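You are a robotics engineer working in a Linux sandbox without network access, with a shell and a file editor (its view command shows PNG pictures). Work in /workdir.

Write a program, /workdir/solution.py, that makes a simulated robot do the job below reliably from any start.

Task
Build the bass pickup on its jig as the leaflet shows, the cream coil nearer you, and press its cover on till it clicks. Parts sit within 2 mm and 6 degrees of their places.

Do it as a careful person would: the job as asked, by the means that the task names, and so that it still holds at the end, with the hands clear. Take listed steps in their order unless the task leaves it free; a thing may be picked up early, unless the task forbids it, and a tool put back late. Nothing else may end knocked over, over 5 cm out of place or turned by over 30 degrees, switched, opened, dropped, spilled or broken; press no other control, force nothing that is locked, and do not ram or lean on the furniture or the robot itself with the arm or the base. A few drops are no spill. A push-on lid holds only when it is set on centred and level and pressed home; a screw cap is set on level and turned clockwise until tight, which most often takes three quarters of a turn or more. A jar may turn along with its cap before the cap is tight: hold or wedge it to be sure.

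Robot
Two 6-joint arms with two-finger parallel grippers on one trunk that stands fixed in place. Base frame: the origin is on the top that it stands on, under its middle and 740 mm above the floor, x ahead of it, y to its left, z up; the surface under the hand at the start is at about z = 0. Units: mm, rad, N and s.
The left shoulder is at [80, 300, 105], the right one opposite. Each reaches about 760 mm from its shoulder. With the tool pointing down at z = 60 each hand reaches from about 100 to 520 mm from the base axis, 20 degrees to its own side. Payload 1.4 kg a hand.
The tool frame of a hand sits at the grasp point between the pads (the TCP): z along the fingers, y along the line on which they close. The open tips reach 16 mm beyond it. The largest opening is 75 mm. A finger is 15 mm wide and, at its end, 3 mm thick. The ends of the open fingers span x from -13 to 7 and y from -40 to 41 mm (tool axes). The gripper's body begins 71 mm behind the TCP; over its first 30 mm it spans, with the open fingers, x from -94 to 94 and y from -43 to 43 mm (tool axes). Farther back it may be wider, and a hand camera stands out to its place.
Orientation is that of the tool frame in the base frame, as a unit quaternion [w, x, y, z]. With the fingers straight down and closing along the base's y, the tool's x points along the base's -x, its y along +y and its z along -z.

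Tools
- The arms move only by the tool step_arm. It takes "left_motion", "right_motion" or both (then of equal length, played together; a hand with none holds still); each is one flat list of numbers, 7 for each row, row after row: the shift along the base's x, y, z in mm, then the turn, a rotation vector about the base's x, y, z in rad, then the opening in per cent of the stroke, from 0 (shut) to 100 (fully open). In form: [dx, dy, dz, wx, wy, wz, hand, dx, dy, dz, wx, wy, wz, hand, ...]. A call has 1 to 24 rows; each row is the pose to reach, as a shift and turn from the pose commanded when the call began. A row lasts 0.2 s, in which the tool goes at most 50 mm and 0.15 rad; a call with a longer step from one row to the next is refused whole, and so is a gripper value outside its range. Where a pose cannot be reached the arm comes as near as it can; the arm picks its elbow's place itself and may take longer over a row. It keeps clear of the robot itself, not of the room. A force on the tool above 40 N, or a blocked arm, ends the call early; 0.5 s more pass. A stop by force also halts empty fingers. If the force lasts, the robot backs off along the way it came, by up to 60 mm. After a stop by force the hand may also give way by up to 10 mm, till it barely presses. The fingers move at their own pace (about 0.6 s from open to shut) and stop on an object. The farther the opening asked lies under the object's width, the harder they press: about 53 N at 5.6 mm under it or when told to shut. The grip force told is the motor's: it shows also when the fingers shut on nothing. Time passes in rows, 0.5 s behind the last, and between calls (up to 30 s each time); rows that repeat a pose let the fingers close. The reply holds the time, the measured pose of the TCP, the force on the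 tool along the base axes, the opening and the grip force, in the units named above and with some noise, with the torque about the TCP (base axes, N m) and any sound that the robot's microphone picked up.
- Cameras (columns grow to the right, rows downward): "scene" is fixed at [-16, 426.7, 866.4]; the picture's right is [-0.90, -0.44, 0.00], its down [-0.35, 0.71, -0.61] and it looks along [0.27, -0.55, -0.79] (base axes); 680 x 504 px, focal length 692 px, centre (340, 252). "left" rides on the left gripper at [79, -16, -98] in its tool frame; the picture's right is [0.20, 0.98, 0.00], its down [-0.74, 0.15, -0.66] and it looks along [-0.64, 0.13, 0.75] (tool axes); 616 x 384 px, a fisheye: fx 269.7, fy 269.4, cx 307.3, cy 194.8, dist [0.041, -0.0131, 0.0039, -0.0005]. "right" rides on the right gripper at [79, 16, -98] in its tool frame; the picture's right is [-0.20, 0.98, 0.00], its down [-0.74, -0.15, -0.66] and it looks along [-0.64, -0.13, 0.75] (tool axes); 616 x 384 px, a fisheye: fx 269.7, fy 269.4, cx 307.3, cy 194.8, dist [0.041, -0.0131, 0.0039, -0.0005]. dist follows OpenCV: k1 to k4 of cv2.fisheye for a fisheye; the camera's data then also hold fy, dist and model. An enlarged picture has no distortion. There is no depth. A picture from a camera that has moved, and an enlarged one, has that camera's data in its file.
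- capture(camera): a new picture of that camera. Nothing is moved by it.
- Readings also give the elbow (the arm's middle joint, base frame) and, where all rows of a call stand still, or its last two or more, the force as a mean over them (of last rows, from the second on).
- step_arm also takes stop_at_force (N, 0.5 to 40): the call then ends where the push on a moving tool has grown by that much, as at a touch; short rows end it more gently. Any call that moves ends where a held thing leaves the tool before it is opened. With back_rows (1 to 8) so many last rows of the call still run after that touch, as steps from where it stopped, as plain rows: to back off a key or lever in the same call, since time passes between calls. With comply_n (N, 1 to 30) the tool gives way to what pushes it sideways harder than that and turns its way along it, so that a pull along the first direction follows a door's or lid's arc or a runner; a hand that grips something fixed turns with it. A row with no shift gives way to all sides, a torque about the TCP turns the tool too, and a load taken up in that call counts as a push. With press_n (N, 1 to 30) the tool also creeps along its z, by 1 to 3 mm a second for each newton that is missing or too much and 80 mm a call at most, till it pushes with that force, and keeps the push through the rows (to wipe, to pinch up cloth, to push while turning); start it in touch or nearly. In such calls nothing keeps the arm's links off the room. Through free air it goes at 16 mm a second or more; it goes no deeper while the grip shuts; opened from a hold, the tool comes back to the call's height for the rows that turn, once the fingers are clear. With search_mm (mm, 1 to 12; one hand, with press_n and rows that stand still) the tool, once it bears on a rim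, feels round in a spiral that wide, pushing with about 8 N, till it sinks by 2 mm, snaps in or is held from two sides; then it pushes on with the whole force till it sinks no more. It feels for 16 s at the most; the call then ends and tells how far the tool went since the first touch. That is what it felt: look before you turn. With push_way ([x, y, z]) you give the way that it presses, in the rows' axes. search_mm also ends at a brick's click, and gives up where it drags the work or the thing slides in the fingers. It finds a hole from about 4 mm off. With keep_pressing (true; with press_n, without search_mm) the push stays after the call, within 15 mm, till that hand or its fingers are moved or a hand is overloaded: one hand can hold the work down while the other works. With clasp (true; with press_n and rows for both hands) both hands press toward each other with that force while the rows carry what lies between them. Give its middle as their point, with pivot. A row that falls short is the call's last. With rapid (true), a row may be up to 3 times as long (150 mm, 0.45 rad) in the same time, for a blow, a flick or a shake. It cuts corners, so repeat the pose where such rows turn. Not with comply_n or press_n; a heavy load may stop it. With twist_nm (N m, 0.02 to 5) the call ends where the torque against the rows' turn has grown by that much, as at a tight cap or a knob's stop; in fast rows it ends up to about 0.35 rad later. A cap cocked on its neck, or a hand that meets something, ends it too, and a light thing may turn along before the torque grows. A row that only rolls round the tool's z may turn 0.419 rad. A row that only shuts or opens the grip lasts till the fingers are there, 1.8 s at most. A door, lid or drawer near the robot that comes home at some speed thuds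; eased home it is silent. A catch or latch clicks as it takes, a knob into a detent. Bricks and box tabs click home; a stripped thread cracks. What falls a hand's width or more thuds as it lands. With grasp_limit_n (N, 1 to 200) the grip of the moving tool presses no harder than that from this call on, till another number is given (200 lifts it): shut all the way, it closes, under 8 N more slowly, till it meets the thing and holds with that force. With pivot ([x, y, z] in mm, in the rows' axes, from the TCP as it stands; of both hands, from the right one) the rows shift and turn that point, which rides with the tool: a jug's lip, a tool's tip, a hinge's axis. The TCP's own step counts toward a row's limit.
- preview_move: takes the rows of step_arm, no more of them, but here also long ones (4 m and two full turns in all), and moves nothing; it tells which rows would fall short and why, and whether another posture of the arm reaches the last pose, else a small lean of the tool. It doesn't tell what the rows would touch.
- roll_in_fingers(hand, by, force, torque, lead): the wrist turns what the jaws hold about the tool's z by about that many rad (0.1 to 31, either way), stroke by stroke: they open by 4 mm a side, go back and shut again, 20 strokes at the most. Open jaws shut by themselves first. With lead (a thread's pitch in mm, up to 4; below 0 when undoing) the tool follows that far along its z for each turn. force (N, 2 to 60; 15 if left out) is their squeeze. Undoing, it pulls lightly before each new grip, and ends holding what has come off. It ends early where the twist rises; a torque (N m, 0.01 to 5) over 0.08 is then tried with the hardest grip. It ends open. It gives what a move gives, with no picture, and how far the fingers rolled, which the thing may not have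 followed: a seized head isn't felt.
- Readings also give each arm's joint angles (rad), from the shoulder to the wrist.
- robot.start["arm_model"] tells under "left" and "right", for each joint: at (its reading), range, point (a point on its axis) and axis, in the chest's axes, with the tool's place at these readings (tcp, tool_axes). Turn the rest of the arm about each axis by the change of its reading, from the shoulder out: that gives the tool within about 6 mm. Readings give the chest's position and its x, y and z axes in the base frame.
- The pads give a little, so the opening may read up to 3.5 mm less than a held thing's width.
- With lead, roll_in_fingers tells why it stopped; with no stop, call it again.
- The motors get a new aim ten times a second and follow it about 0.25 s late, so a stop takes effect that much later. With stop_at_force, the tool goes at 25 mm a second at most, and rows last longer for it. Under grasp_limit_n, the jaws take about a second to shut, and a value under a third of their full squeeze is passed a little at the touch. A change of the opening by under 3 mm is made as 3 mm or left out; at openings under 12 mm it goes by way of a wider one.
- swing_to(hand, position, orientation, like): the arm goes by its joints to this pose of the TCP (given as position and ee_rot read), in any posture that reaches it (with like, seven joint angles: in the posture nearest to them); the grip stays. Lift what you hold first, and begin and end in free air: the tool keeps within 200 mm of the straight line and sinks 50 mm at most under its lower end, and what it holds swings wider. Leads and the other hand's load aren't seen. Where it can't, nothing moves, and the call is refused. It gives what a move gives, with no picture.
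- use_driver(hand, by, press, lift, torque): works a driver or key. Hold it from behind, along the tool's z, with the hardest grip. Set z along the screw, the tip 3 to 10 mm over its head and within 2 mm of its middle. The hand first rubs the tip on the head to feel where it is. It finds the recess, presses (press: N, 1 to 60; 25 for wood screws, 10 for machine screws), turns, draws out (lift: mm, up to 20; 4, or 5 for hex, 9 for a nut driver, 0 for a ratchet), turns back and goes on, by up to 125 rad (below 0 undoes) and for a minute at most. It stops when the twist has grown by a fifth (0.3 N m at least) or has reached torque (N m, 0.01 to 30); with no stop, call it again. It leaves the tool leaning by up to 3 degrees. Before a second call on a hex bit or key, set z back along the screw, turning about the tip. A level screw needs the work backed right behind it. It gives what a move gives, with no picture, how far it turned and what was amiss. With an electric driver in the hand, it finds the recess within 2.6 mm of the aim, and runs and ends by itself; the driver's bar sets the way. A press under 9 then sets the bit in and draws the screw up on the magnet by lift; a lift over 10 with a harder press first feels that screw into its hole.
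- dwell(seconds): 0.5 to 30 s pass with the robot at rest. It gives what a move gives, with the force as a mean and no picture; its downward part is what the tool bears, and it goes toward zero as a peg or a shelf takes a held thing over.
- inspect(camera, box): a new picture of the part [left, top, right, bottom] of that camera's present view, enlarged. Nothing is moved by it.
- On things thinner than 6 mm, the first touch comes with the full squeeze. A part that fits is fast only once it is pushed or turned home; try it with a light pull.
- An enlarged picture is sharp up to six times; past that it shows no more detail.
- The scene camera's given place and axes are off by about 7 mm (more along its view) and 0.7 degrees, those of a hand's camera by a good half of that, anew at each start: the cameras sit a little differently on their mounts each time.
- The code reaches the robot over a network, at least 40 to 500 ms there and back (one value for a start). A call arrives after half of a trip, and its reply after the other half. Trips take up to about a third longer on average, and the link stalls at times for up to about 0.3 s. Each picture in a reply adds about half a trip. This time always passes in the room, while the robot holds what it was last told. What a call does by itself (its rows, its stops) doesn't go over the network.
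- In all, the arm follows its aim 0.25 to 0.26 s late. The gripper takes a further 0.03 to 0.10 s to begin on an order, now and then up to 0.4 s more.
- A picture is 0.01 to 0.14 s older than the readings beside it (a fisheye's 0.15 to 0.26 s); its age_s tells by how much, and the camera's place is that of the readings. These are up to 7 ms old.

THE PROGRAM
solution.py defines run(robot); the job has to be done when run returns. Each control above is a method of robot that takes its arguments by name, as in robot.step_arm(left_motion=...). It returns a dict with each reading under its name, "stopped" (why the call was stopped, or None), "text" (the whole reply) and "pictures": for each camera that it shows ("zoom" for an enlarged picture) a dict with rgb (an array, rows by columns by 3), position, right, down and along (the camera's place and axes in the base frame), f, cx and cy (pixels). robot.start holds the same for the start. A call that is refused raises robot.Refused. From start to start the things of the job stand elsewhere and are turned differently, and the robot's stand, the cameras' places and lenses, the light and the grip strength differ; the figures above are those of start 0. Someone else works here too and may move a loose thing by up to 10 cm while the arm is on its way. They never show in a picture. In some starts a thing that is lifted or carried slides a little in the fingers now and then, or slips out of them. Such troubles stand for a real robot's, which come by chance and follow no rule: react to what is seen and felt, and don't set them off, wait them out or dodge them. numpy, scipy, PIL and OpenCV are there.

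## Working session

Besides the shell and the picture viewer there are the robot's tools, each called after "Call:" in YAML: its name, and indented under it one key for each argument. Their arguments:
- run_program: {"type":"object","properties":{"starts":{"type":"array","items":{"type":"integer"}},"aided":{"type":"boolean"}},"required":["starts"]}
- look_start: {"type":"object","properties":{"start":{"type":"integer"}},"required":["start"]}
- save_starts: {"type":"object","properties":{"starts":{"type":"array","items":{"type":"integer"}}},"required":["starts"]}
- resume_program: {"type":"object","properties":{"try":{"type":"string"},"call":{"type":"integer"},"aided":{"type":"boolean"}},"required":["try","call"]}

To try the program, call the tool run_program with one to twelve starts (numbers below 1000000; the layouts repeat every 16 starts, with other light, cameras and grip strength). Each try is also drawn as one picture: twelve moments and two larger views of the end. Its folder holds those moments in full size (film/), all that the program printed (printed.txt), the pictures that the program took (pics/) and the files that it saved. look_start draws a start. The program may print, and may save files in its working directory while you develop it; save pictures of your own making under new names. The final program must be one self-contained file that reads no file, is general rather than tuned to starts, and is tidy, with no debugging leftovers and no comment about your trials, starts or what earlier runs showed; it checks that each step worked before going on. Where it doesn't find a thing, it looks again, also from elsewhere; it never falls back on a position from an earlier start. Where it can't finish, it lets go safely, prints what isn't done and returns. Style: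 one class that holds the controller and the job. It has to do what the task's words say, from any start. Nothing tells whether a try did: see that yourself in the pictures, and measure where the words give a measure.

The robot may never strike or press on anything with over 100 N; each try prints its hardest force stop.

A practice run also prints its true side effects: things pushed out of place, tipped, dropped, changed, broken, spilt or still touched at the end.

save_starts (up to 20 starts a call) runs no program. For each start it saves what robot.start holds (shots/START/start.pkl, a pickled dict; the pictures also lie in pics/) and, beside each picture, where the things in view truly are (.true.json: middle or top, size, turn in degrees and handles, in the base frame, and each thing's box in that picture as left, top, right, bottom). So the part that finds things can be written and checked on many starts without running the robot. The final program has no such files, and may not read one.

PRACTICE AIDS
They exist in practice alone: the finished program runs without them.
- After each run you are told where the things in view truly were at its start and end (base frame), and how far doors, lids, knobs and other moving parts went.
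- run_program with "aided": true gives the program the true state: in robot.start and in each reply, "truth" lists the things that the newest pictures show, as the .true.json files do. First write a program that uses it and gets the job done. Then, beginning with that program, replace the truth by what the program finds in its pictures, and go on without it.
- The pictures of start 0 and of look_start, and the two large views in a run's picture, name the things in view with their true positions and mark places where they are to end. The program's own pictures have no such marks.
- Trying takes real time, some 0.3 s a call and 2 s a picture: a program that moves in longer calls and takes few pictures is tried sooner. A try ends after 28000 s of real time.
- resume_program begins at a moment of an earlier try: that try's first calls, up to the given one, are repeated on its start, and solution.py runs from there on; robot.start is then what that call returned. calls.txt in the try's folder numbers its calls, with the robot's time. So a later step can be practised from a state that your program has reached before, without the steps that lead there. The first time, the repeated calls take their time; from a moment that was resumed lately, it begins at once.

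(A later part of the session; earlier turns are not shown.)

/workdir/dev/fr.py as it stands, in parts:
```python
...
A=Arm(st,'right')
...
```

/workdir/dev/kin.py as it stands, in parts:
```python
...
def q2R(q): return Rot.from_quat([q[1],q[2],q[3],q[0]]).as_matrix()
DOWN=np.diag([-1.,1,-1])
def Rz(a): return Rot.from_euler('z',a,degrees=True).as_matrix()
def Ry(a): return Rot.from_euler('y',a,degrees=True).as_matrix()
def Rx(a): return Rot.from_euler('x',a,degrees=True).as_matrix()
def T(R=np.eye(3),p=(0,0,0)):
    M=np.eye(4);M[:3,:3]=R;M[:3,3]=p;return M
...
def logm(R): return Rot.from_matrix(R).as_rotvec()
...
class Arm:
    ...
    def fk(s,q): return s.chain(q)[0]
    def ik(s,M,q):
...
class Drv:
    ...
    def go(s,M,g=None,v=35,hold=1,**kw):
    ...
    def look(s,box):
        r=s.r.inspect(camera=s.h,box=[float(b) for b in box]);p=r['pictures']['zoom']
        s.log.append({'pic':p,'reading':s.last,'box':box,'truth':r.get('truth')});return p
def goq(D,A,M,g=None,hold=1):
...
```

View /workdir/start0/pics/000_scene.png

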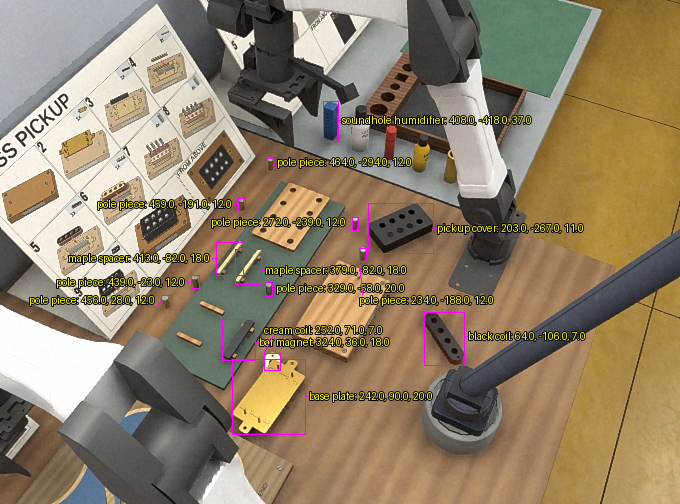

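View /workdir/v/leaf.png

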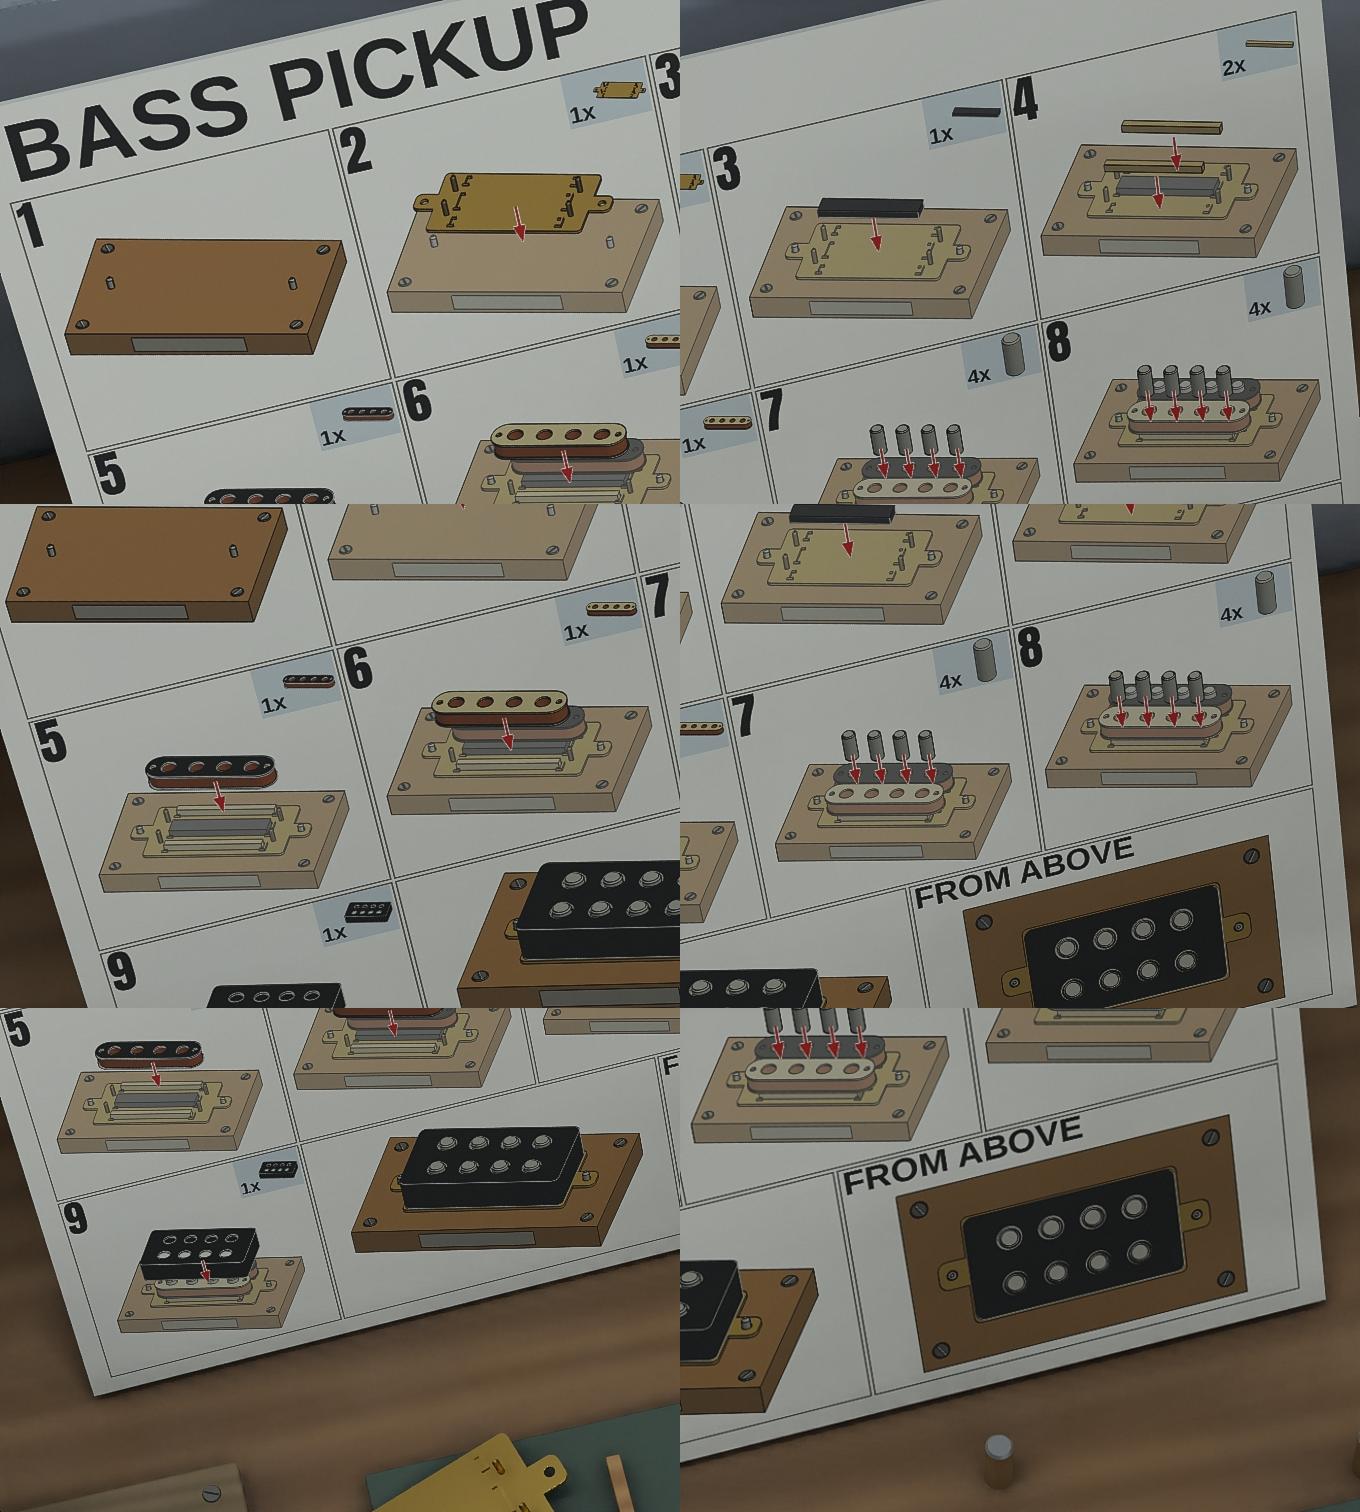

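Call:
run_program:
  starts: [40,41,42,43,44,45,46,47]
  aided: true

```text
start 40: the program ran to its end; ended at 47 s after 40 calls; force stops 0; side effects: none; picture: runs/010_start40/film.png
truly, at the start (base frame, mm): base plate middle [150.0, 15.0, 7.0], turned -56.0 degrees; bar magnet middle [374.0, -14.0, 18.0], turned -90.0 degrees; maple spacer middle [463.0, -132.0, 18.0], turned -90.0 degrees; maple spacer middle [429.0, -132.0, 18.0], turned -90.0 degrees; cream coil middle [241.0, 28.0, 7.0], turned -33.0 degrees; black coil middle [175.0, -79.0, 7.0], turned 29.0 degrees; pole piece middle [175.0, -140.0, 12.0], turned -127.0 degrees; pole piece middle [502.0, -302.0, 12.0], turned 126.0 degrees; pole piece middle [246.0, -267.0, 12.0], turned -49.0 degrees; pole piece middle [495.0, -80.0, 12.0], turned 32.0 degrees; pole piece middle [325.0, -245.0, 12.0], turned 10.0 degrees; pole piece middle [482.0, 73.0, 12.0], turned 46.0 degrees; pole piece middle [489.0, -21.0, 12.0], turned 100.0 degrees; pole piece middle [134.0, -207.0, 12.0], turned 131.0 degrees; pickup cover middle [187.0, -340.0, 11.0], turned 174.0 degrees; guitar polish bottle middle [399.0, -468.0, 45.0], turned -90.0 degrees
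truly, at the end (base frame, mm): base plate middle [150.0, 15.0, 7.0], turned -56.0 degrees; bar magnet middle [374.0, -14.0, 18.0], turned -90.0 degrees; maple spacer middle [463.0, -132.0, 18.0], turned -90.0 degrees; maple spacer middle [429.0, -132.0, 18.0], turned -90.0 degrees; cream coil middle [241.0, 28.0, 7.0], turned -33.0 degrees; black coil middle [175.0, -79.0, 7.0], turned 29.0 degrees; pole piece middle [175.0, -140.0, 12.0], turned -127.0 degrees; pole piece middle [502.0, -302.0, 12.0], turned 126.0 degrees; pole piece middle [246.0, -267.0, 12.0], turned -49.0 degrees; pole piece middle [495.0, -80.0, 12.0], turned 32.0 degrees; pole piece middle [482.0, 73.0, 12.0], turned 46.0 degrees; pole piece middle [489.0, -21.0, 12.0], turned 100.0 degrees; pole piece middle [134.0, -207.0, 12.0], turned 131.0 degrees; pickup cover middle [187.0, -340.0, 11.0], turned 174.0 degrees; pickup parts board middle [417.0, -132.0, 8.0], turned -90.0 degrees; short tone bar middle [279.0, 593.0, 7.0], turned 0.0 degrees

start 41: the program ran to its end; ended at 46 s after 40 calls; force stops 0; side effects: none; picture: runs/010_start41/film.png
truly, at the start (base frame, mm): base plate middle [177.0, 62.0, 20.0], turned 163.0 degrees; bar magnet middle [374.0, 36.0, 18.0], turned -90.0 degrees; maple spacer middle [463.0, -82.0, 18.0], turned -90.0 degrees; maple spacer middle [429.0, -82.0, 18.0], turned -90.0 degrees; cream coil middle [277.0, 77.0, 7.0], turned -121.0 degrees; black coil middle [161.0, 38.0, 7.0], turned -106.0 degrees; pole piece middle [493.0, -265.0, 5.0], turned -90.0 degrees; pole piece middle [206.0, -229.0, 12.0], turned -7.0 degrees; pole piece middle [335.0, -22.0, 12.0], turned -157.0 degrees; pole piece middle [248.0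, -232.0, 12.0], turned -33.0 degrees; pole piece middle [215.0, -68.0, 12.0], turned 169.0 degrees; pole piece middle [364.0, -308.0, 12.0], turned 135.0 degrees; pole piece middle [301.0, -187.0, 12.0], turned 62.0 degrees; pole piece middle [506.0, 68.0, 12.0], turned -108.0 degrees; pickup cover middle [125.0, -120.0, 11.0], turned -140.0 degrees; guitar polish bottle middle [399.0, -418.0, 45.0], turned -90.0 degrees
truly, at the end (base frame, mm): base plate middle [177.0, 62.0, 20.0], turned 163.0 degrees; bar magnet middle [374.0, 36.0, 18.0], turned -90.0 degrees; maple spacer middle [463.0, -82.0, 18.0], turned -90.0 degrees; maple spacer middle [429.0, -82.0, 18.0], turned -90.0 degrees; cream coil middle [277.0, 77.0, 7.0], turned -121.0 degrees; black coil middle [161.0, 38.0, 7.0], turned -106.0 degrees; pole piece middle [493.0, -265.0, 5.0], turned -90.0 degrees; pole piece middle [206.0, -229.0, 12.0], turned -7.0 degrees; pole piece middle [335.0, -22.0, 12.0], turned -157.0 degrees; pole piece middle [248.0, -232.0, 12.0], turned -33.0 degrees; pole piece middle [215.0, -68.0, 12.0], turned 169.0 degrees; pole piece middle [364.0, -308.0, 12.0], turned 135.0 degrees; pole piece middle [506.0, 68.0, 12.0], turned -108.0 degrees; pickup cover middle [125.0, -120.0, 11.0], turned -140.0 degrees; pickup parts board middle [417.0, -82.0, 8.0], turned -90.0 degrees; short tone bar middle [279.0, 643.0, 7.0], turned 0.0 degrees

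start 42: the program ran to its end; ended at 49 s after 40 calls; force stops 0; side effects: none; picture: runs/010_start42/film.png
truly, at the start (base frame, mm): base plate middle [133.0, 7.0, 14.0], turned -15.0 degrees; bar magnet middle [374.0, -14.0, 18.0], turned -90.0 degrees; maple spacer middle [463.0, -132.0, 18.0], turned -90.0 degrees; maple spacer middle [429.0, -132.0, 18.0], turned -90.0 degrees; cream coil middle [126.0, -151.0, 7.0], turned -7.0 degrees; black coil middle [142.0, -39.0, 7.0], turned -167.0 degrees; pole piece middle [368.0, -261.0, 20.0], turned -64.0 degrees; pole piece middle [320.0, -138.0, 12.0], turned -40.0 degrees; pole piece middle [509.0, -300.0, 12.0], turned 7.0 degrees; pole piece middle [502.0, -204.0, 12.0], turned -155.0 degrees; pole piece middle [391.0, -70.0, 20.0], turned -21.0 degrees; pole piece middle [321.0, -235.0, 12.0], turned -124.0 degrees; pole piece middle [374.0, -107.0, 20.0], turned -173.0 degrees; pole piece middle [162.0, -192.0, 12.0], turned -71.0 degrees; pickup cover middle [247.0, -351.0, 11.0], turned -162.0 degrees; guitar polish bottle middle [399.0, -468.0, 45.0], turned -90.0 degrees
truly, at the end (base frame, mm): base plate middle [133.0, 7.0, 14.0], turned -15.0 degrees; bar magnet middle [374.0, -14.0, 18.0], turned -90.0 degrees; maple spacer middle [463.0, -132.0, 18.0], turned -90.0 degrees; maple spacer middle [429.0, -132.0, 18.0], turned -90.0 degrees; cream coil middle [126.0, -151.0, 7.0], turned -7.0 degrees; black coil middle [142.0, -39.0, 7.0], turned -167.0 degrees; pole piece middle [320.0, -138.0, 12.0], turned -40.0 degrees; pole piece middle [502.0, -204.0, 12.0], turned -155.0 degrees; pole piece middle [391.0, -70.0, 20.0], turned -21.0 degrees; pole piece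 middle [374.0, -107.0, 20.0], turned -173.0 degrees; pole piece middle [162.0, -192.0, 12.0], turned -71.0 degrees; pickup cover middle [247.0, -351.0, 11.0], turned -162.0 degrees; pickup parts board middle [417.0, -132.0, 8.0], turned -90.0 degrees; short tone bar middle [279.0, 593.0, 7.0], turned 0.0 degrees; long tone bar middle [451.0, 555.0, 7.0], turned 0.0 degrees; transverse bar middle [439.0, 593.0, 9.0], turned 0.0 degrees

start 43: the program ran to its end; ended at 54 s after 40 calls; force stops 0; side effects: none; picture: runs/010_start43/film.png
truly, at the start (base frame, mm): base plate middle [461.0, -58.0, 15.0], turned -88.0 degrees; bar magnet middle [353.0, -62.0, 18.0], turned -88.0 degrees; maple spacer middle [446.0, -177.0, 18.0], turned -88.0 degrees; maple spacer middle [412.0, -178.0, 18.0], turned -88.0 degrees; cream coil middle [75.0, -114.0, 7.0], turned 149.0 degrees; black coil middle [163.0, -236.0, 7.0], turned 135.0 degrees; pole piece middle [366.0, -339.0, 20.0], turned -70.0 degrees; pole piece middle [187.0, -169.0, 12.0], turned -160.0 degrees; pole piece middle [419.0, -433.0, 12.0], turned 150.0 degrees; pole piece middle [505.0, -245.0, 12.0], turned 103.0 degrees; pole piece middle [462.0, -236.0, 20.0], turned -8.0 degrees; pole piece middle [266.0, -77.0, 12.0], turned -31.0 degrees; pole piece middle [502.0, -361.0, 12.0], turned 163.0 degrees; pole piece middle [248.0, -312.0, 12.0], turned -139.0 degrees; pickup cover middle [343.0, -424.0, 11.0], turned -172.0 degrees; pickup parts board middle [400.0, -178.0, 8.0], turned -88.0 degrees
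truly, at the end (base frame, mm): base plate middle [461.0, -58.0, 15.0], turned -88.0 degrees; bar magnet middle [353.0, -62.0, 18.0], turned -88.0 degrees; maple spacer middle [446.0, -177.0, 18.0], turned -88.0 degrees; maple spacer middle [412.0, -178.0, 18.0], turned -88.0 degrees; cream coil middle [75.0, -114.0, 7.0], turned 149.0 degrees; black coil middle [163.0, -236.0, 7.0], turned 135.0 degrees; pole piece middle [187.0, -169.0, 12.0], turned -160.0 degrees; pole piece middle [419.0, -433.0, 12.0], turned 150.0 degrees; pole piece middle [505.0, -245.0, 12.0], turned 103.0 degrees; pole piece middle [462.0, -236.0, 20.0], turned -8.0 degrees; pole piece middle [266.0, -77.0, 12.0], turned -31.0 degrees; pole piece middle [502.0, -361.0, 12.0], turned 163.0 degrees; pole piece middle [248.0, -312.0, 12.0], turned -139.0 degrees; pickup cover middle [343.0, -424.0, 11.0], turned -172.0 degrees; short tone bar middle [279.0, 543.0, 7.0], turned 0.0 degrees; tail block middle [227.0, 585.0, 25.0], turned -90.0 degrees

start 44: the program ran to its end; ended at 56 s after 40 calls; force stops 0; side effects: none; picture: runs/010_start44/film.png
truly, at the start (base frame, mm): base plate middle [454.0, -231.0, 11.0], turned -89.0 degrees; bar magnet middle [324.0, 36.0, 18.0], turned -90.0 degrees; maple spacer middle [413.0, -82.0, 18.0], turned -90.0 degrees; maple spacer middle [379.0, -82.0, 18.0], turned -90.0 degrees; cream coil middle [114.0, 109.0, 7.0], turned -96.0 degrees; black coil middle [98.0, -85.0, 7.0], turned -46.0 degrees; pole piece middle [288.0, 89.0, 5.0], turned 91.0 degrees; pole piece middle [310.0, -211.0, 20.0], turned 87.0 degrees; pole piece middle [387.0, 32.0, 20.0], turned -37.0 degrees; pole piece middle [166.0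, -261.0, 12.0], turned 138.0 degrees; pole piece middle [468.0, 17.0, 12.0], turned 23.0 degrees; pole piece middle [151.0, -185.0, 12.0], turned -125.0 degrees; pole piece middle [226.0, 66.0, 12.0], turned 13.0 degrees; pole piece middle [272.0, -286.0, 12.0], turned 37.0 degrees; pickup cover middle [352.0, -347.0, 11.0], turned -178.0 degrees; soundhole humidifier middle [408.0, -418.0, 37.0], turned -90.0 degrees
truly, at the end (base frame, mm): base plate middle [454.0, -231.0, 11.0], turned -89.0 degrees; bar magnet middle [324.0, 36.0, 18.0], turned -90.0 degrees; maple spacer middle [413.0, -82.0, 18.0], turned -90.0 degrees; maple spacer middle [379.0, -82.0, 18.0], turned -90.0 degrees; cream coil middle [114.0, 109.0, 7.0], turned -96.0 degrees; black coil middle [98.0, -85.0, 7.0], turned -46.0 degrees; pole piece middle [288.0, 89.0, 5.0], turned 91.0 degrees; pole piece middle [387.0, 32.0, 20.0], turned -37.0 degrees; pole piece middle [166.0, -261.0, 12.0], turned 138.0 degrees; pole piece middle [468.0, 17.0, 12.0], turned 23.0 degrees; pole piece middle [151.0, -185.0, 12.0], turned -125.0 degrees; pole piece middle [226.0, 66.0, 12.0], turned 13.0 degrees; pole piece middle [272.0, -286.0, 12.0], turned 37.0 degrees; pickup cover middle [352.0, -347.0, 11.0], turned -178.0 degrees; pickup parts board middle [367.0, -82.0, 8.0], turned -90.0 degrees; long tone bar middle [401.0, 605.0, 7.0], turned 0.0 degrees

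start 45: the program ran to its end; ended at 50 s after 40 calls; force stops 0; side effects: none; picture: runs/010_start45/film.png
truly, at the start (base frame, mm): base plate middle [266.0, 16.0, 16.0], turned -104.0 degrees; bar magnet middle [374.0, -14.0, 18.0], turned -90.0 degrees; maple spacer middle [463.0, -132.0, 18.0], turned -90.0 degrees; maple spacer middle [429.0, -132.0, 18.0], turned -90.0 degrees; cream coil middle [298.0, 34.0, 7.0], turned -82.0 degrees; black coil middle [151.0, -34.0, 7.0], turned -161.0 degrees; pole piece middle [460.0, -80.0, 20.0], turned 97.0 degrees; pole piece middle [366.0, -250.0, 20.0], turned -21.0 degrees; pole piece middle [345.0, -71.0, 12.0], turned -17.0 degrees; pole piece middle [521.0, -99.0, 12.0], turned -38.0 degrees; pole piece middle [169.0, -152.0, 12.0], turned 98.0 degrees; pole piece middle [399.0, -371.0, 12.0], turned 81.0 degrees; pole piece middle [508.0, 30.0, 12.0], turned 120.0 degrees; pole piece middle [524.0, -58.0, 12.0], turned 58.0 degrees; pickup cover middle [174.0, -227.0, 11.0], turned 149.0 degrees; guitar polish bottle middle [399.0, -468.0, 45.0], turned -90.0 degrees
truly, at the end (base frame, mm): base plate middle [266.0, 16.0, 16.0], turned -104.0 degrees; bar magnet middle [374.0, -14.0, 18.0], turned -90.0 degrees; maple spacer middle [463.0, -132.0, 18.0], turned -90.0 degrees; maple spacer middle [429.0, -132.0, 18.0], turned -90.0 degrees; cream coil middle [298.0, 34.0, 7.0], turned -82.0 degrees; black coil middle [151.0, -34.0, 7.0], turned -161.0 degrees; pole piece middle [460.0, -80.0, 20.0], turned 97.0 degrees; pole piece middle [345.0, -71.0, 12.0], turned -17.0 degrees; pole piece middle [521.0, -99.0, 12.0], turned -38.0 degrees; pole piece middle [169.0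, -152.0, 12.0], turned 98.0 degrees; pole piece middle [508.0, 30.0, 12.0], turned 120.0 degrees; pole piece middle [524.0, -58.0, 12.0], turned 58.0 degrees; pickup cover middle [174.0, -227.0, 11.0], turned 149.0 degrees; pickup parts board middle [417.0, -132.0, 8.0], turned -90.0 degrees; short tone bar middle [279.0, 593.0, 7.0], turned 0.0 degrees; long tone bar middle [451.0, 555.0, 7.0], turned 0.0 degrees

start 46: the program ran to its end; ended at 41 s after 40 calls; force stops 0; side effects: none; picture: runs/010_start46/film.png
truly, at the start (base frame, mm): base plate middle [180.0, 73.0, 14.0], turned 179.0 degrees; bar magnet middle [297.0, 18.0, 18.0], turned -90.0 degrees; maple spacer middle [387.0, -100.0, 18.0], turned -90.0 degrees; maple spacer middle [353.0, -100.0, 18.0], turned -90.0 degrees; cream coil middle [239.0, 21.0, 7.0], turned -87.0 degrees; black coil middle [86.0, -60.0, 7.0], turned -170.0 degrees; pole piece middle [161.0, -11.0, 12.0], turned 26.0 degrees; pole piece middle [226.0, -244.0, 12.0], turned -139.0 degrees; pole piece middle [301.0, -103.0, 20.0], turned 98.0 degrees; pole piece middle [127.0, -113.0, 12.0], turned 118.0 degrees; pole piece middle [402.0, -278.0, 20.0], turned -32.0 degrees; pole piece middle [157.0, -269.0, 12.0], turned -34.0 degrees; pole piece middle [376.0, 25.0, 20.0], turned 112.0 degrees; pole piece middle [467.0, -139.0, 12.0], turned 53.0 degrees; pickup cover middle [223.0, -325.0, 11.0], turned -99.0 degrees; soundhole humidifier middle [408.0, -468.0, 37.0], turned -90.0 degrees
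truly, at the end (base frame, mm): base plate middle [180.0, 73.0, 14.0], turned 179.0 degrees; bar magnet middle [297.0, 18.0, 18.0], turned -90.0 degrees; maple spacer middle [387.0, -100.0, 18.0], turned -90.0 degrees; maple spacer middle [353.0, -100.0, 18.0], turned -90.0 degrees; cream coil middle [239.0, 21.0, 7.0], turned -87.0 degrees; black coil middle [86.0, -60.0, 7.0], turned -170.0 degrees; pole piece middle [161.0, -11.0, 12.0], turned 26.0 degrees; pole piece middle [226.0, -244.0, 12.0], turned -139.0 degrees; pole piece middle [301.0, -103.0, 20.0], turned 98.0 degrees; pole piece middle [127.0, -113.0, 12.0], turned 118.0 degrees; pole piece middle [402.0, -278.0, 20.0], turned -32.0 degrees; pole piece middle [157.0, -269.0, 12.0], turned -34.0 degrees; pole piece middle [376.0, 25.0, 20.0], turned 112.0 degrees; pole piece middle [467.0, -139.0, 12.0], turned 53.0 degrees; pickup cover middle [223.0, -325.0, 11.0], turned -99.0 degrees; pickup parts board middle [341.0, -100.0, 8.0], turned -90.0 degrees

start 47: the program ran to its end; ended at 46 s after 40 calls; force stops 0; side effects: none; picture: runs/010_start47/film.png
truly, at the start (base frame, mm): base plate middle [185.0, 16.0, 7.0], turned -179.0 degrees; bar magnet middle [274.0, -14.0, 18.0], turned -90.0 degrees; maple spacer middle [363.0, -132.0, 18.0], turned -90.0 degrees; maple spacer middle [329.0, -132.0, 18.0], turned -90.0 degrees; cream coil middle [416.0, -259.0, 7.0], turned -88.0 degrees; black coil middle [8.0, -88.0, 7.0], turned 27.0 degrees; pole piece middle [351.0, -354.0, 12.0], turned -162.0 degrees; pole piece middle [338.0, -78.0, 20.0], turned -174.0 degrees; pole piece middle [110.0, -238.0, 12.0], turned -140.0 degrees; pole piece middle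 [424.0, -78.0, 12.0], turned 7.0 degrees; pole piece middle [16.0, -149.0, 12.0], turned -46.0 degrees; pole piece middle [257.0, -248.0, 20.0], turned 102.0 degrees; pole piece middle [309.0, -167.0, 20.0], turned 174.0 degrees; pickup cover middle [202.0, -297.0, 11.0], turned -94.0 degrees; leaflet middle [541.0, 423.0, 133.0], turned -90.0 degrees; soundhole humidifier middle [358.0, -468.0, 37.0], turned -90.0 degrees
truly, at the end (base frame, mm): base plate middle [185.0, 16.0, 7.0], turned -179.0 degrees; bar magnet middle [274.0, -14.0, 18.0], turned -90.0 degrees; maple spacer middle [363.0, -132.0, 18.0], turned -90.0 degrees; maple spacer middle [329.0, -132.0, 18.0], turned -90.0 degrees; cream coil middle [416.0, -259.0, 7.0], turned -88.0 degrees; black coil middle [8.0, -88.0, 7.0], turned 27.0 degrees; pole piece middle [-19.0, -149.0, 12.0], turned 74.0 degrees; pole piece middle [338.0, -78.0, 20.0], turned -174.0 degrees; pole piece middle [110.0, -238.0, 12.0], turned -140.0 degrees; pole piece middle [424.0, -78.0, 12.0], turned 7.0 degrees; pole piece middle [16.0, -149.0, 12.0], turned -46.0 degrees; pole piece middle [309.0, -167.0, 20.0], turned 174.0 degrees; pickup cover middle [202.0, -297.0, 11.0], turned -94.0 degrees; pickup parts board middle [317.0, -132.0, 8.0], turned -90.0 degrees; long tone bar middle [351.0, 555.0, 7.0], turned 0.0 degrees; transverse bar middle [339.0, 593.0, 9.0], turned 0.0 degrees
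```

```bash
cd /workdir; cat > dev/data.py <<'E'
import pickle,glob,json
def load(s):
    return pickle.load(open(glob.glob(f'/workdir/runs/0[01][09]_start{s}/log.pkl')[0],'rb'))
E
cat > dev/s1.py <<'E'
import sys; sys.path.insert(0,'/workdir/dev')
from data import *; import numpy as np, cv2
st,log=load(int(sys.argv[1]))
P=[l['pic']['rgb'][:,:,::-1] for l in log if l.get('kind')=='survey']
im=np.vstack([np.hstack(P[i:i+3]) for i in (0,3,6)])
cv2.imwrite('v/a.png',cv2.resize(im,None,fx=.85,fy=.85,interpolation=cv2.INTER_AREA))
E
python3 dev/s1.py 41
```

```text
(no output)
```

View /workdir/v/a.png

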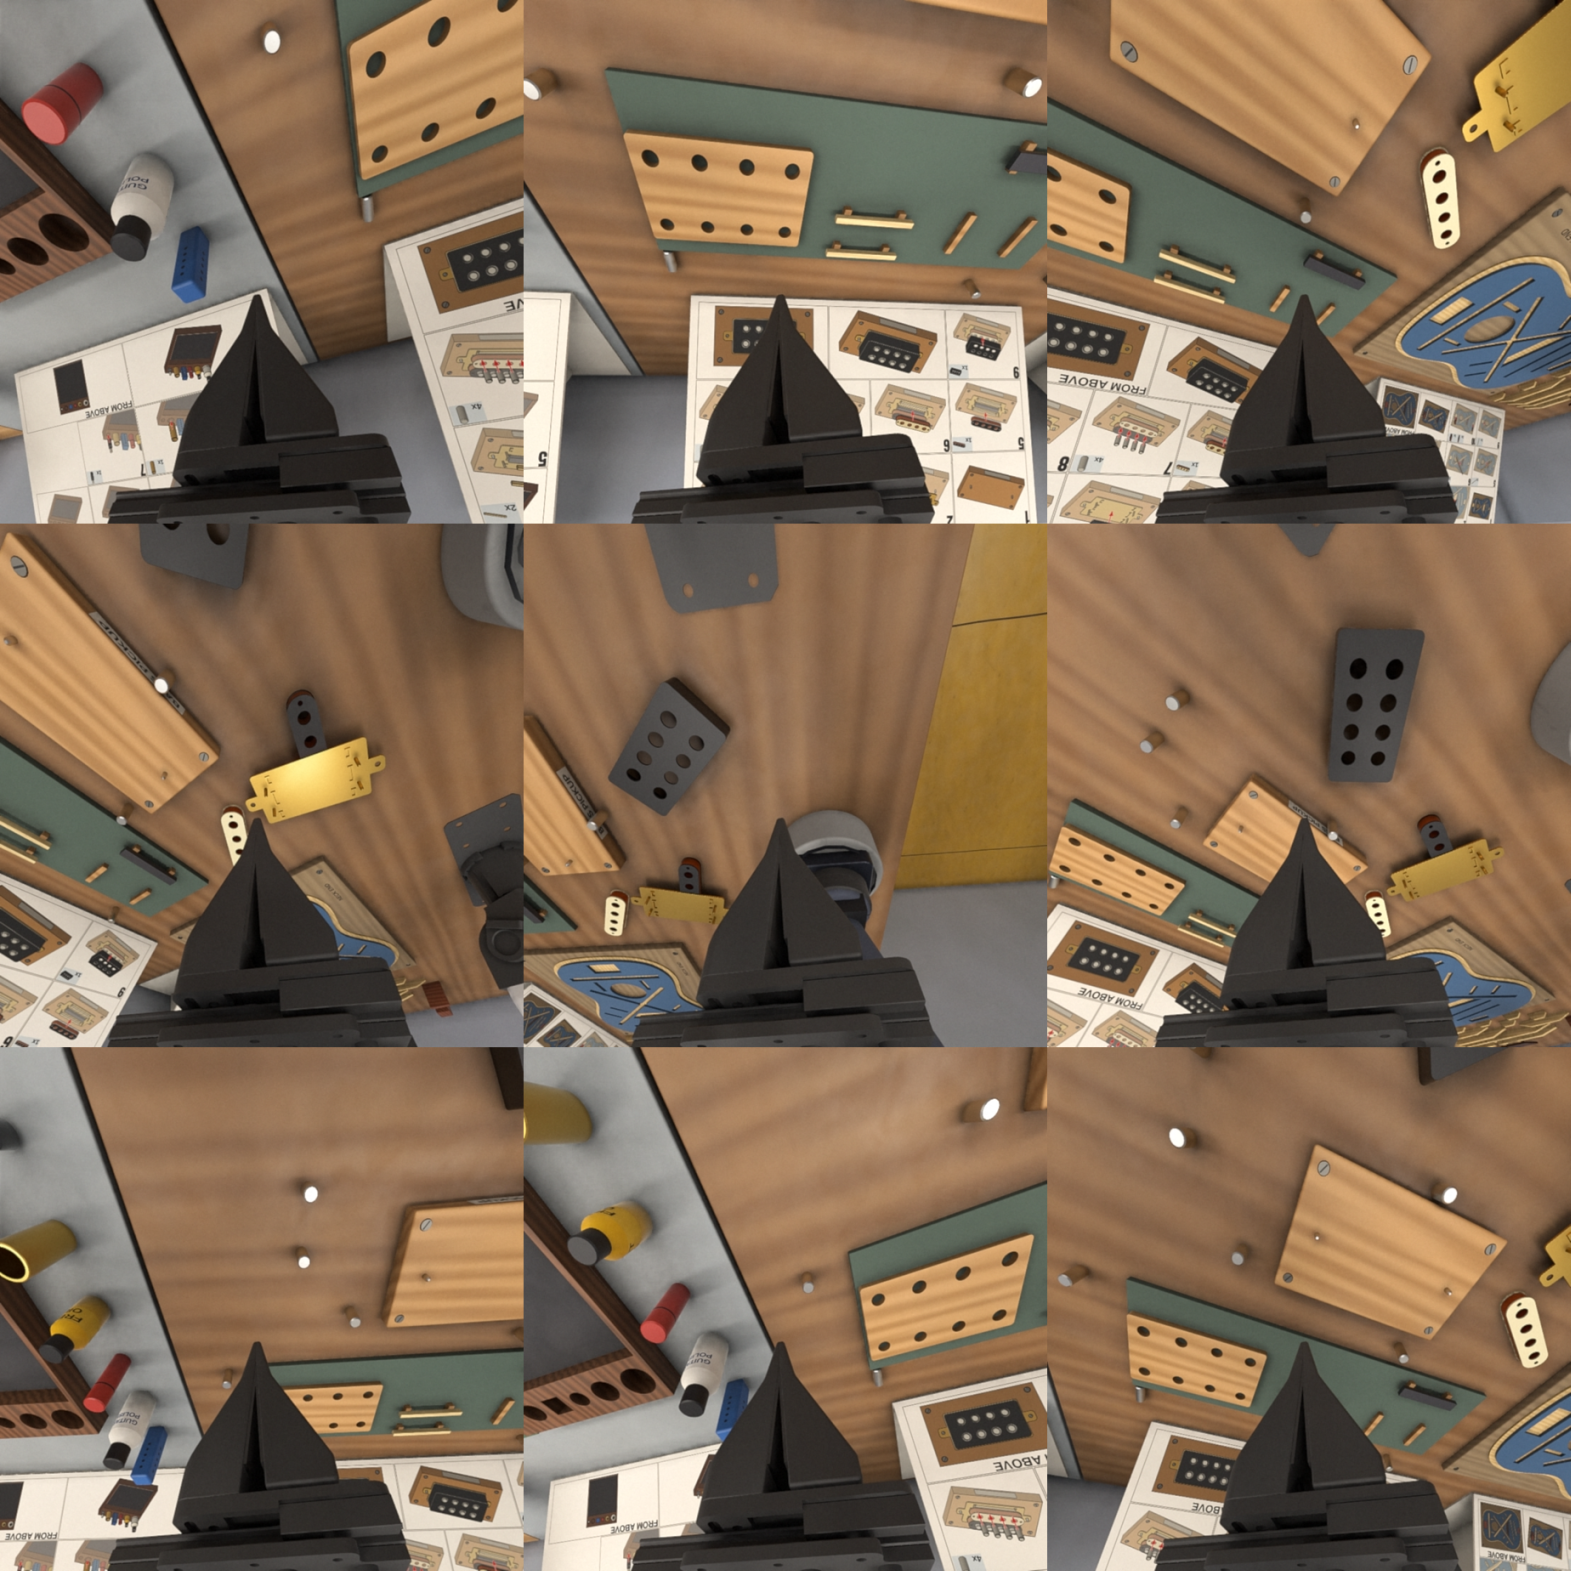

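```bash
cd /workdir; cat > dev/fr2.py <<'E'
import sys; sys.path.insert(0,'/workdir/dev')
from data import *; from kin import *
np.set_printoptions(precision=1,suppress=True,linewidth=200)
for s in (32,33,34,40,41,45):
    st,log=load(s);A=Arm(st,'right');qp=np.array(st['right_joint angles'])[J];E=[];S=[];Q=[]
    for l in log:
        if 'cmd' not in l: continue
        q=np.array(l['right_joint angles'])[J];qr,_=A.ik(T(q2R(l['right_ee_rot']),l['right_position']),q);qc,_=A.ik(l['cmd'],q)
        E.append((qc-qr)*1e3);S.append(np.where(np.abs(qr-qp)>.02,np.sign(qr-qp),0));qp=qr;Q.append((qr-q)*1e3)
    E=np.array(E);S=np.array(S)
    print(s,'ik-read',np.mean(Q,0),np.std(Q,0))
    for sg in (1,-1): print('  ',sg,np.array([np.median(E[S[:,j]==sg,j]) for j in range(6)]),np.array([np.std(E[S[:,j]==sg,j]) for j in range(6)]))
    if s==33: print(np.c_[E,S])
print(l['text']); print(st['arm_model']['right'])
E
python3 dev/fr2.py; cat dev/fr.py
```

```text
32 ik-read [ 0.   0.4 -0.1 -0.3  0.3 -0.1] [1.1 0.8 0.9 1.  1.  0.9]
   1 [ 2.3 -0.   0.8  3.   1.4  9.7] [3.6 2.2 6.  5.6 1.1 4.4]
   -1 [-5.7 -1.3  4.  -6.  -5.7 -4.9] [3.9 2.3 4.1 2.5 2.  3.9]
33 ik-read [-0.2  0.3 -0.7  0.9 -0.3  0.1] [0.8 1.  1.2 1.  1.  1. ]
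   1 [ 0.1 -1.3  1.3  3.9  4.7  4.8] [2.5 3.8 2.4 2.4 0.  1. ]
   -1 [-0.6 -2.8  0.2 -4.  -4.2 -6.8] [1.7 1.6 3.7 2.6 0.  0.2]
[[ -1.2  -6.4   4.9  -9.9   1.3  -6.7  -1.   -1.    1.   -1.    0.    0. ]
 [ -2.1   0.4  -0.6  -4.2  -2.4  -4.7   1.    0.    0.    0.    0.    0. ]
 [ -2.5   6.5 -13.    5.   -1.5  -3.9   1.    0.    0.    0.    0.    0. ]
 [  3.8   0.6  -3.1   3.9   4.6   0.5   1.    0.    1.    1.    0.    0. ]
 [ -0.5  -2.8  -0.4   3.   -2.8  -2.9   1.   -1.    1.    0.    0.    0. ]
 [  0.1  -2.7   0.2  -1.1  -2.6   2.3  -1.    1.   -1.    0.    0.    0. ]
 [  0.8  -2.6  -4.    2.3  -3.6   0.5  -1.    0.    0.    0.    0.    0. ]
 [ -2.4   3.8  -3.7   6.   -3.7  -1.1  -1.    1.   -1.    0.    0.    0. ]
 [  3.    2.9  -0.8   2.9   2.6  -2.3   1.    0.    0.    0.    0.    0. ]
 [ -0.   -1.6   1.2  -4.   -1.    5.8  -1.   -1.    1.   -1.    0.    1. ]
 [  1.6  -4.8   4.4  -5.2  -1.1  -6.4   1.    1.   -1.   -1.    0.   -1. ]
 [ -4.1  -3.1   1.4  -3.3  -6.   -6.7   1.   -1.    1.   -1.    0.   -1. ]
 [  0.1   5.   -5.5   6.8   3.5  -7.    1.    1.   -1.    1.    0.   -1. ]
 [  0.6  -2.5   2.1  -2.5   4.7  -6.8   1.   -1.    1.   -1.    1.   -1. ]
 [ -4.1  -1.3   2.1   0.9  -4.2   3.9  -1.    1.   -1.    1.   -1.    1. ]
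 [ -4.4  -1.1   1.8   0.9  -4.2   1.6   0.    0.    0.    0.    0.    0. ]
 [ -3.7  -1.4   2.2   0.9  -4.2   0.3   0.    0.    0.    0.    0.    0. ]
 [ -4.1   0.7  -0.4   1.4  -4.2   1.9   0.    0.    0.    0.    0.    0. ]
 [ -3.1   1.1  -0.8   1.4  -4.2  -3.1   0.    0.    0.    0.    0.    0. ]
 [ -3.6   0.5  -0.6   1.8  -4.2  -1.6   0.    0.    0.    0.    0.    0. ]]
34 ik-read [ 0.  -0.1 -0.3  0.3  0.3 -0.2] [0.8 1.  1.1 1.  0.7 0.7]
   1 [ 0.6 -0.3  4.6  1.7  0.7  7.6] [2.4 3.4 6.7 3.  0.  0.3]
   -1 [ 0.4 -3.6  2.2 -5.9 -4.2 -5.3] [3.4 2.3 7.  1.9 0.  1.2]
40 ik-read [ 0.3  0.4 -0.4  0.2  0.  -0.1] [0.9 1.  0.8 1.  1.2 0.9]
   1 [ 0.8 -0.8 -0.3  2.6  5.4  6.7] [2.4 2.9 2.3 4.  0.  2.3]
   -1 [-0.6  0.1  0.1 -4.8 -5.3 -4.2] [4.  2.4 6.3 3.8 0.  1.7]
41 ik-read [ 0.1  0.1 -0.4  0.  -0.   0. ] [0.8 0.8 1.  1.1 0.6 1.2]
   1 [ 1.8 -1.4  1.2  2.1  7.   6.6] [4.3 2.3 7.5 3.7 0.  2.5]
   -1 [-2.9 -1.9  1.1 -4.4 -3.  -4.1] [0.6 2.4 0.4 3.5 0.  2.8]
45 ik-read [-0.2 -0.1  0.1 -0.1 -0.3 -0.7] [0.6 0.8 0.8 0.8 0.6 1. ]
   1 [ 2.3  1.4  0.7 -0.6  2.6  7.8] [ 2.9  2.9 10.   4.9  0.   0.6]
   -1 [ 1.4 -2.6  0.7 -3.9 -1.2 -5.4] [2.3 5.7 3.4 6.2 0.  1.6]
import sys,pickle; sys.path.insert(0,'/workdir/dev')
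from kin import *
np.set_printoptions(precision=1,suppress=True,linewidth=200)
st,log=pickle.load(open(sys.argv[1],'rb'))
A=Arm(st,'right')
for r in log:
    if 'cmd' not in r: continue
    q=np.array(r['right_joint angles'])[J]
    M=T(q2R(r['right_ee_rot']),r['right_position'])
    qr,_=A.ik(M,q); qc,e=A.ik(r['cmd'],q)
    F=A.fk(q)
    print(r['cmd'][:3,3],'err',M[:3,3]-r['cmd'][:3,3],'dq mrad',1000*(qr-qc),'fk',F[:3,3]-M[:3,3],'F',np.array(r['right_wrist_force']),r['right_opening'])Traceback (most recent call last):
  File "/workdir/dev/fr2.py", line 14, in <module>
    print(l['text']); print(st['arm_model']['right'])
          ~^^^^^^^^
KeyError: 'text'
```

```bash
cd /workdir; cp solution.py dev/survey_script.py; cat > solution.py <<'E'
import sys,pickle,time; sys.path.insert(0,'/workdir/dev')
from kin import *
def run(robot):
    D=Drv(robot); A=Arm(robot.start,'right')
    mag=[t for t in robot.start['truth'] if t['name']=='bar magnet'][0]
    jig=np.array(mag['centre'])+Rz(mag['yaw']+90)@[-111,-105,0]
    S=[150,20,466,300]
    def at(out,z,yaw,ty=0,tx=0): return T(Rz(yaw)@Ry(ty)@Rx(tx)@DOWN,np.r_[jig[:2],z]+Rz(yaw)@[out,0,0])
    goq(D,A,at(10,100,90),0); M0=at(10,65,90); goq(D,A,M0,0)
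    def tag(k): D.log[-1]['kind']=k
    for i in range(3): D.go(M0,hold=2); tag('hold')
    for ax in range(3):
        for n,k in enumerate(list(range(1,7))+list(range(5,-7,-1))+list(range(-5,1))):
            M=M0.copy();M[ax,3]+=0.6*k;D.go(M,hold=1);tag('stair%d'%ax)
            if ax==0: D.look(S);tag('spic')
    q0,_=A.ik(M0,np.array(D.last['right_joint angles'])[J])
    rng=np.random.default_rng(1)
    for rep in range(12):
        M=M0.copy();M[:3,3]+=rng.normal(0,6,3);D.go(M);tag('away')
        seq=[(1,-.8,.6,-.45,.3,-.2,.1,0,0),(1,1,-.7,-.7,.45,.45,-.2,-.2,0,0),(0,0,0)][rep%3]
        rows=[]
        for a in seq:
            m=A.fk(q0+a*np.array([6,-6,6,-10,10,12])*1e-3)
            rows+=list(m[:3,3]-D.cmd[:3,3])+list(logm(m[:3,:3]@D.cmd[:3,:3].T))+[0]
        r=robot.step_arm(right_motion=[float(x) for x in rows]);r.pop('truth',None);D.cmd=M0.copy();r['cmd']=M0.copy();D.last=r;D.log.append(r);tag('dither%d'%(rep%3))
        D.look(S);tag('dpic')
    for z in (50,42): D.go(at(10,z,90));D.look(S);tag('zpic')
    r=D.go(at(10,22,90),v=3,stop_at_force=6.0);tag('touch');print(r['text']);D.look(S);tag('tpic')
    r=robot.step_arm(right_motion=[0,0,0,0,0,0,0]*5,press_n=6.0);r.pop('truth',None);D.last=r;D.log.append(r);tag('press');print(r['text']);D.look(S);tag('tpic')
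    r=robot.step_arm(right_motion=[0,0,0,0,0,0,0]*2);r.pop('truth',None);D.last=r;D.log.append(r);tag('after');print(r['right_position'],r['right_wrist_force'])
    r=robot.step_arm(right_motion=[0,0,20,0,0,0,0]*2);r.pop('truth',None);D.last=r;D.log.append(r);tag('after');print(r['right_position'],r['right_wrist_force'])
    pickle.dump((robot.start,D.log),open('log.pkl','wb'))
E
```

```text
(no output)
```

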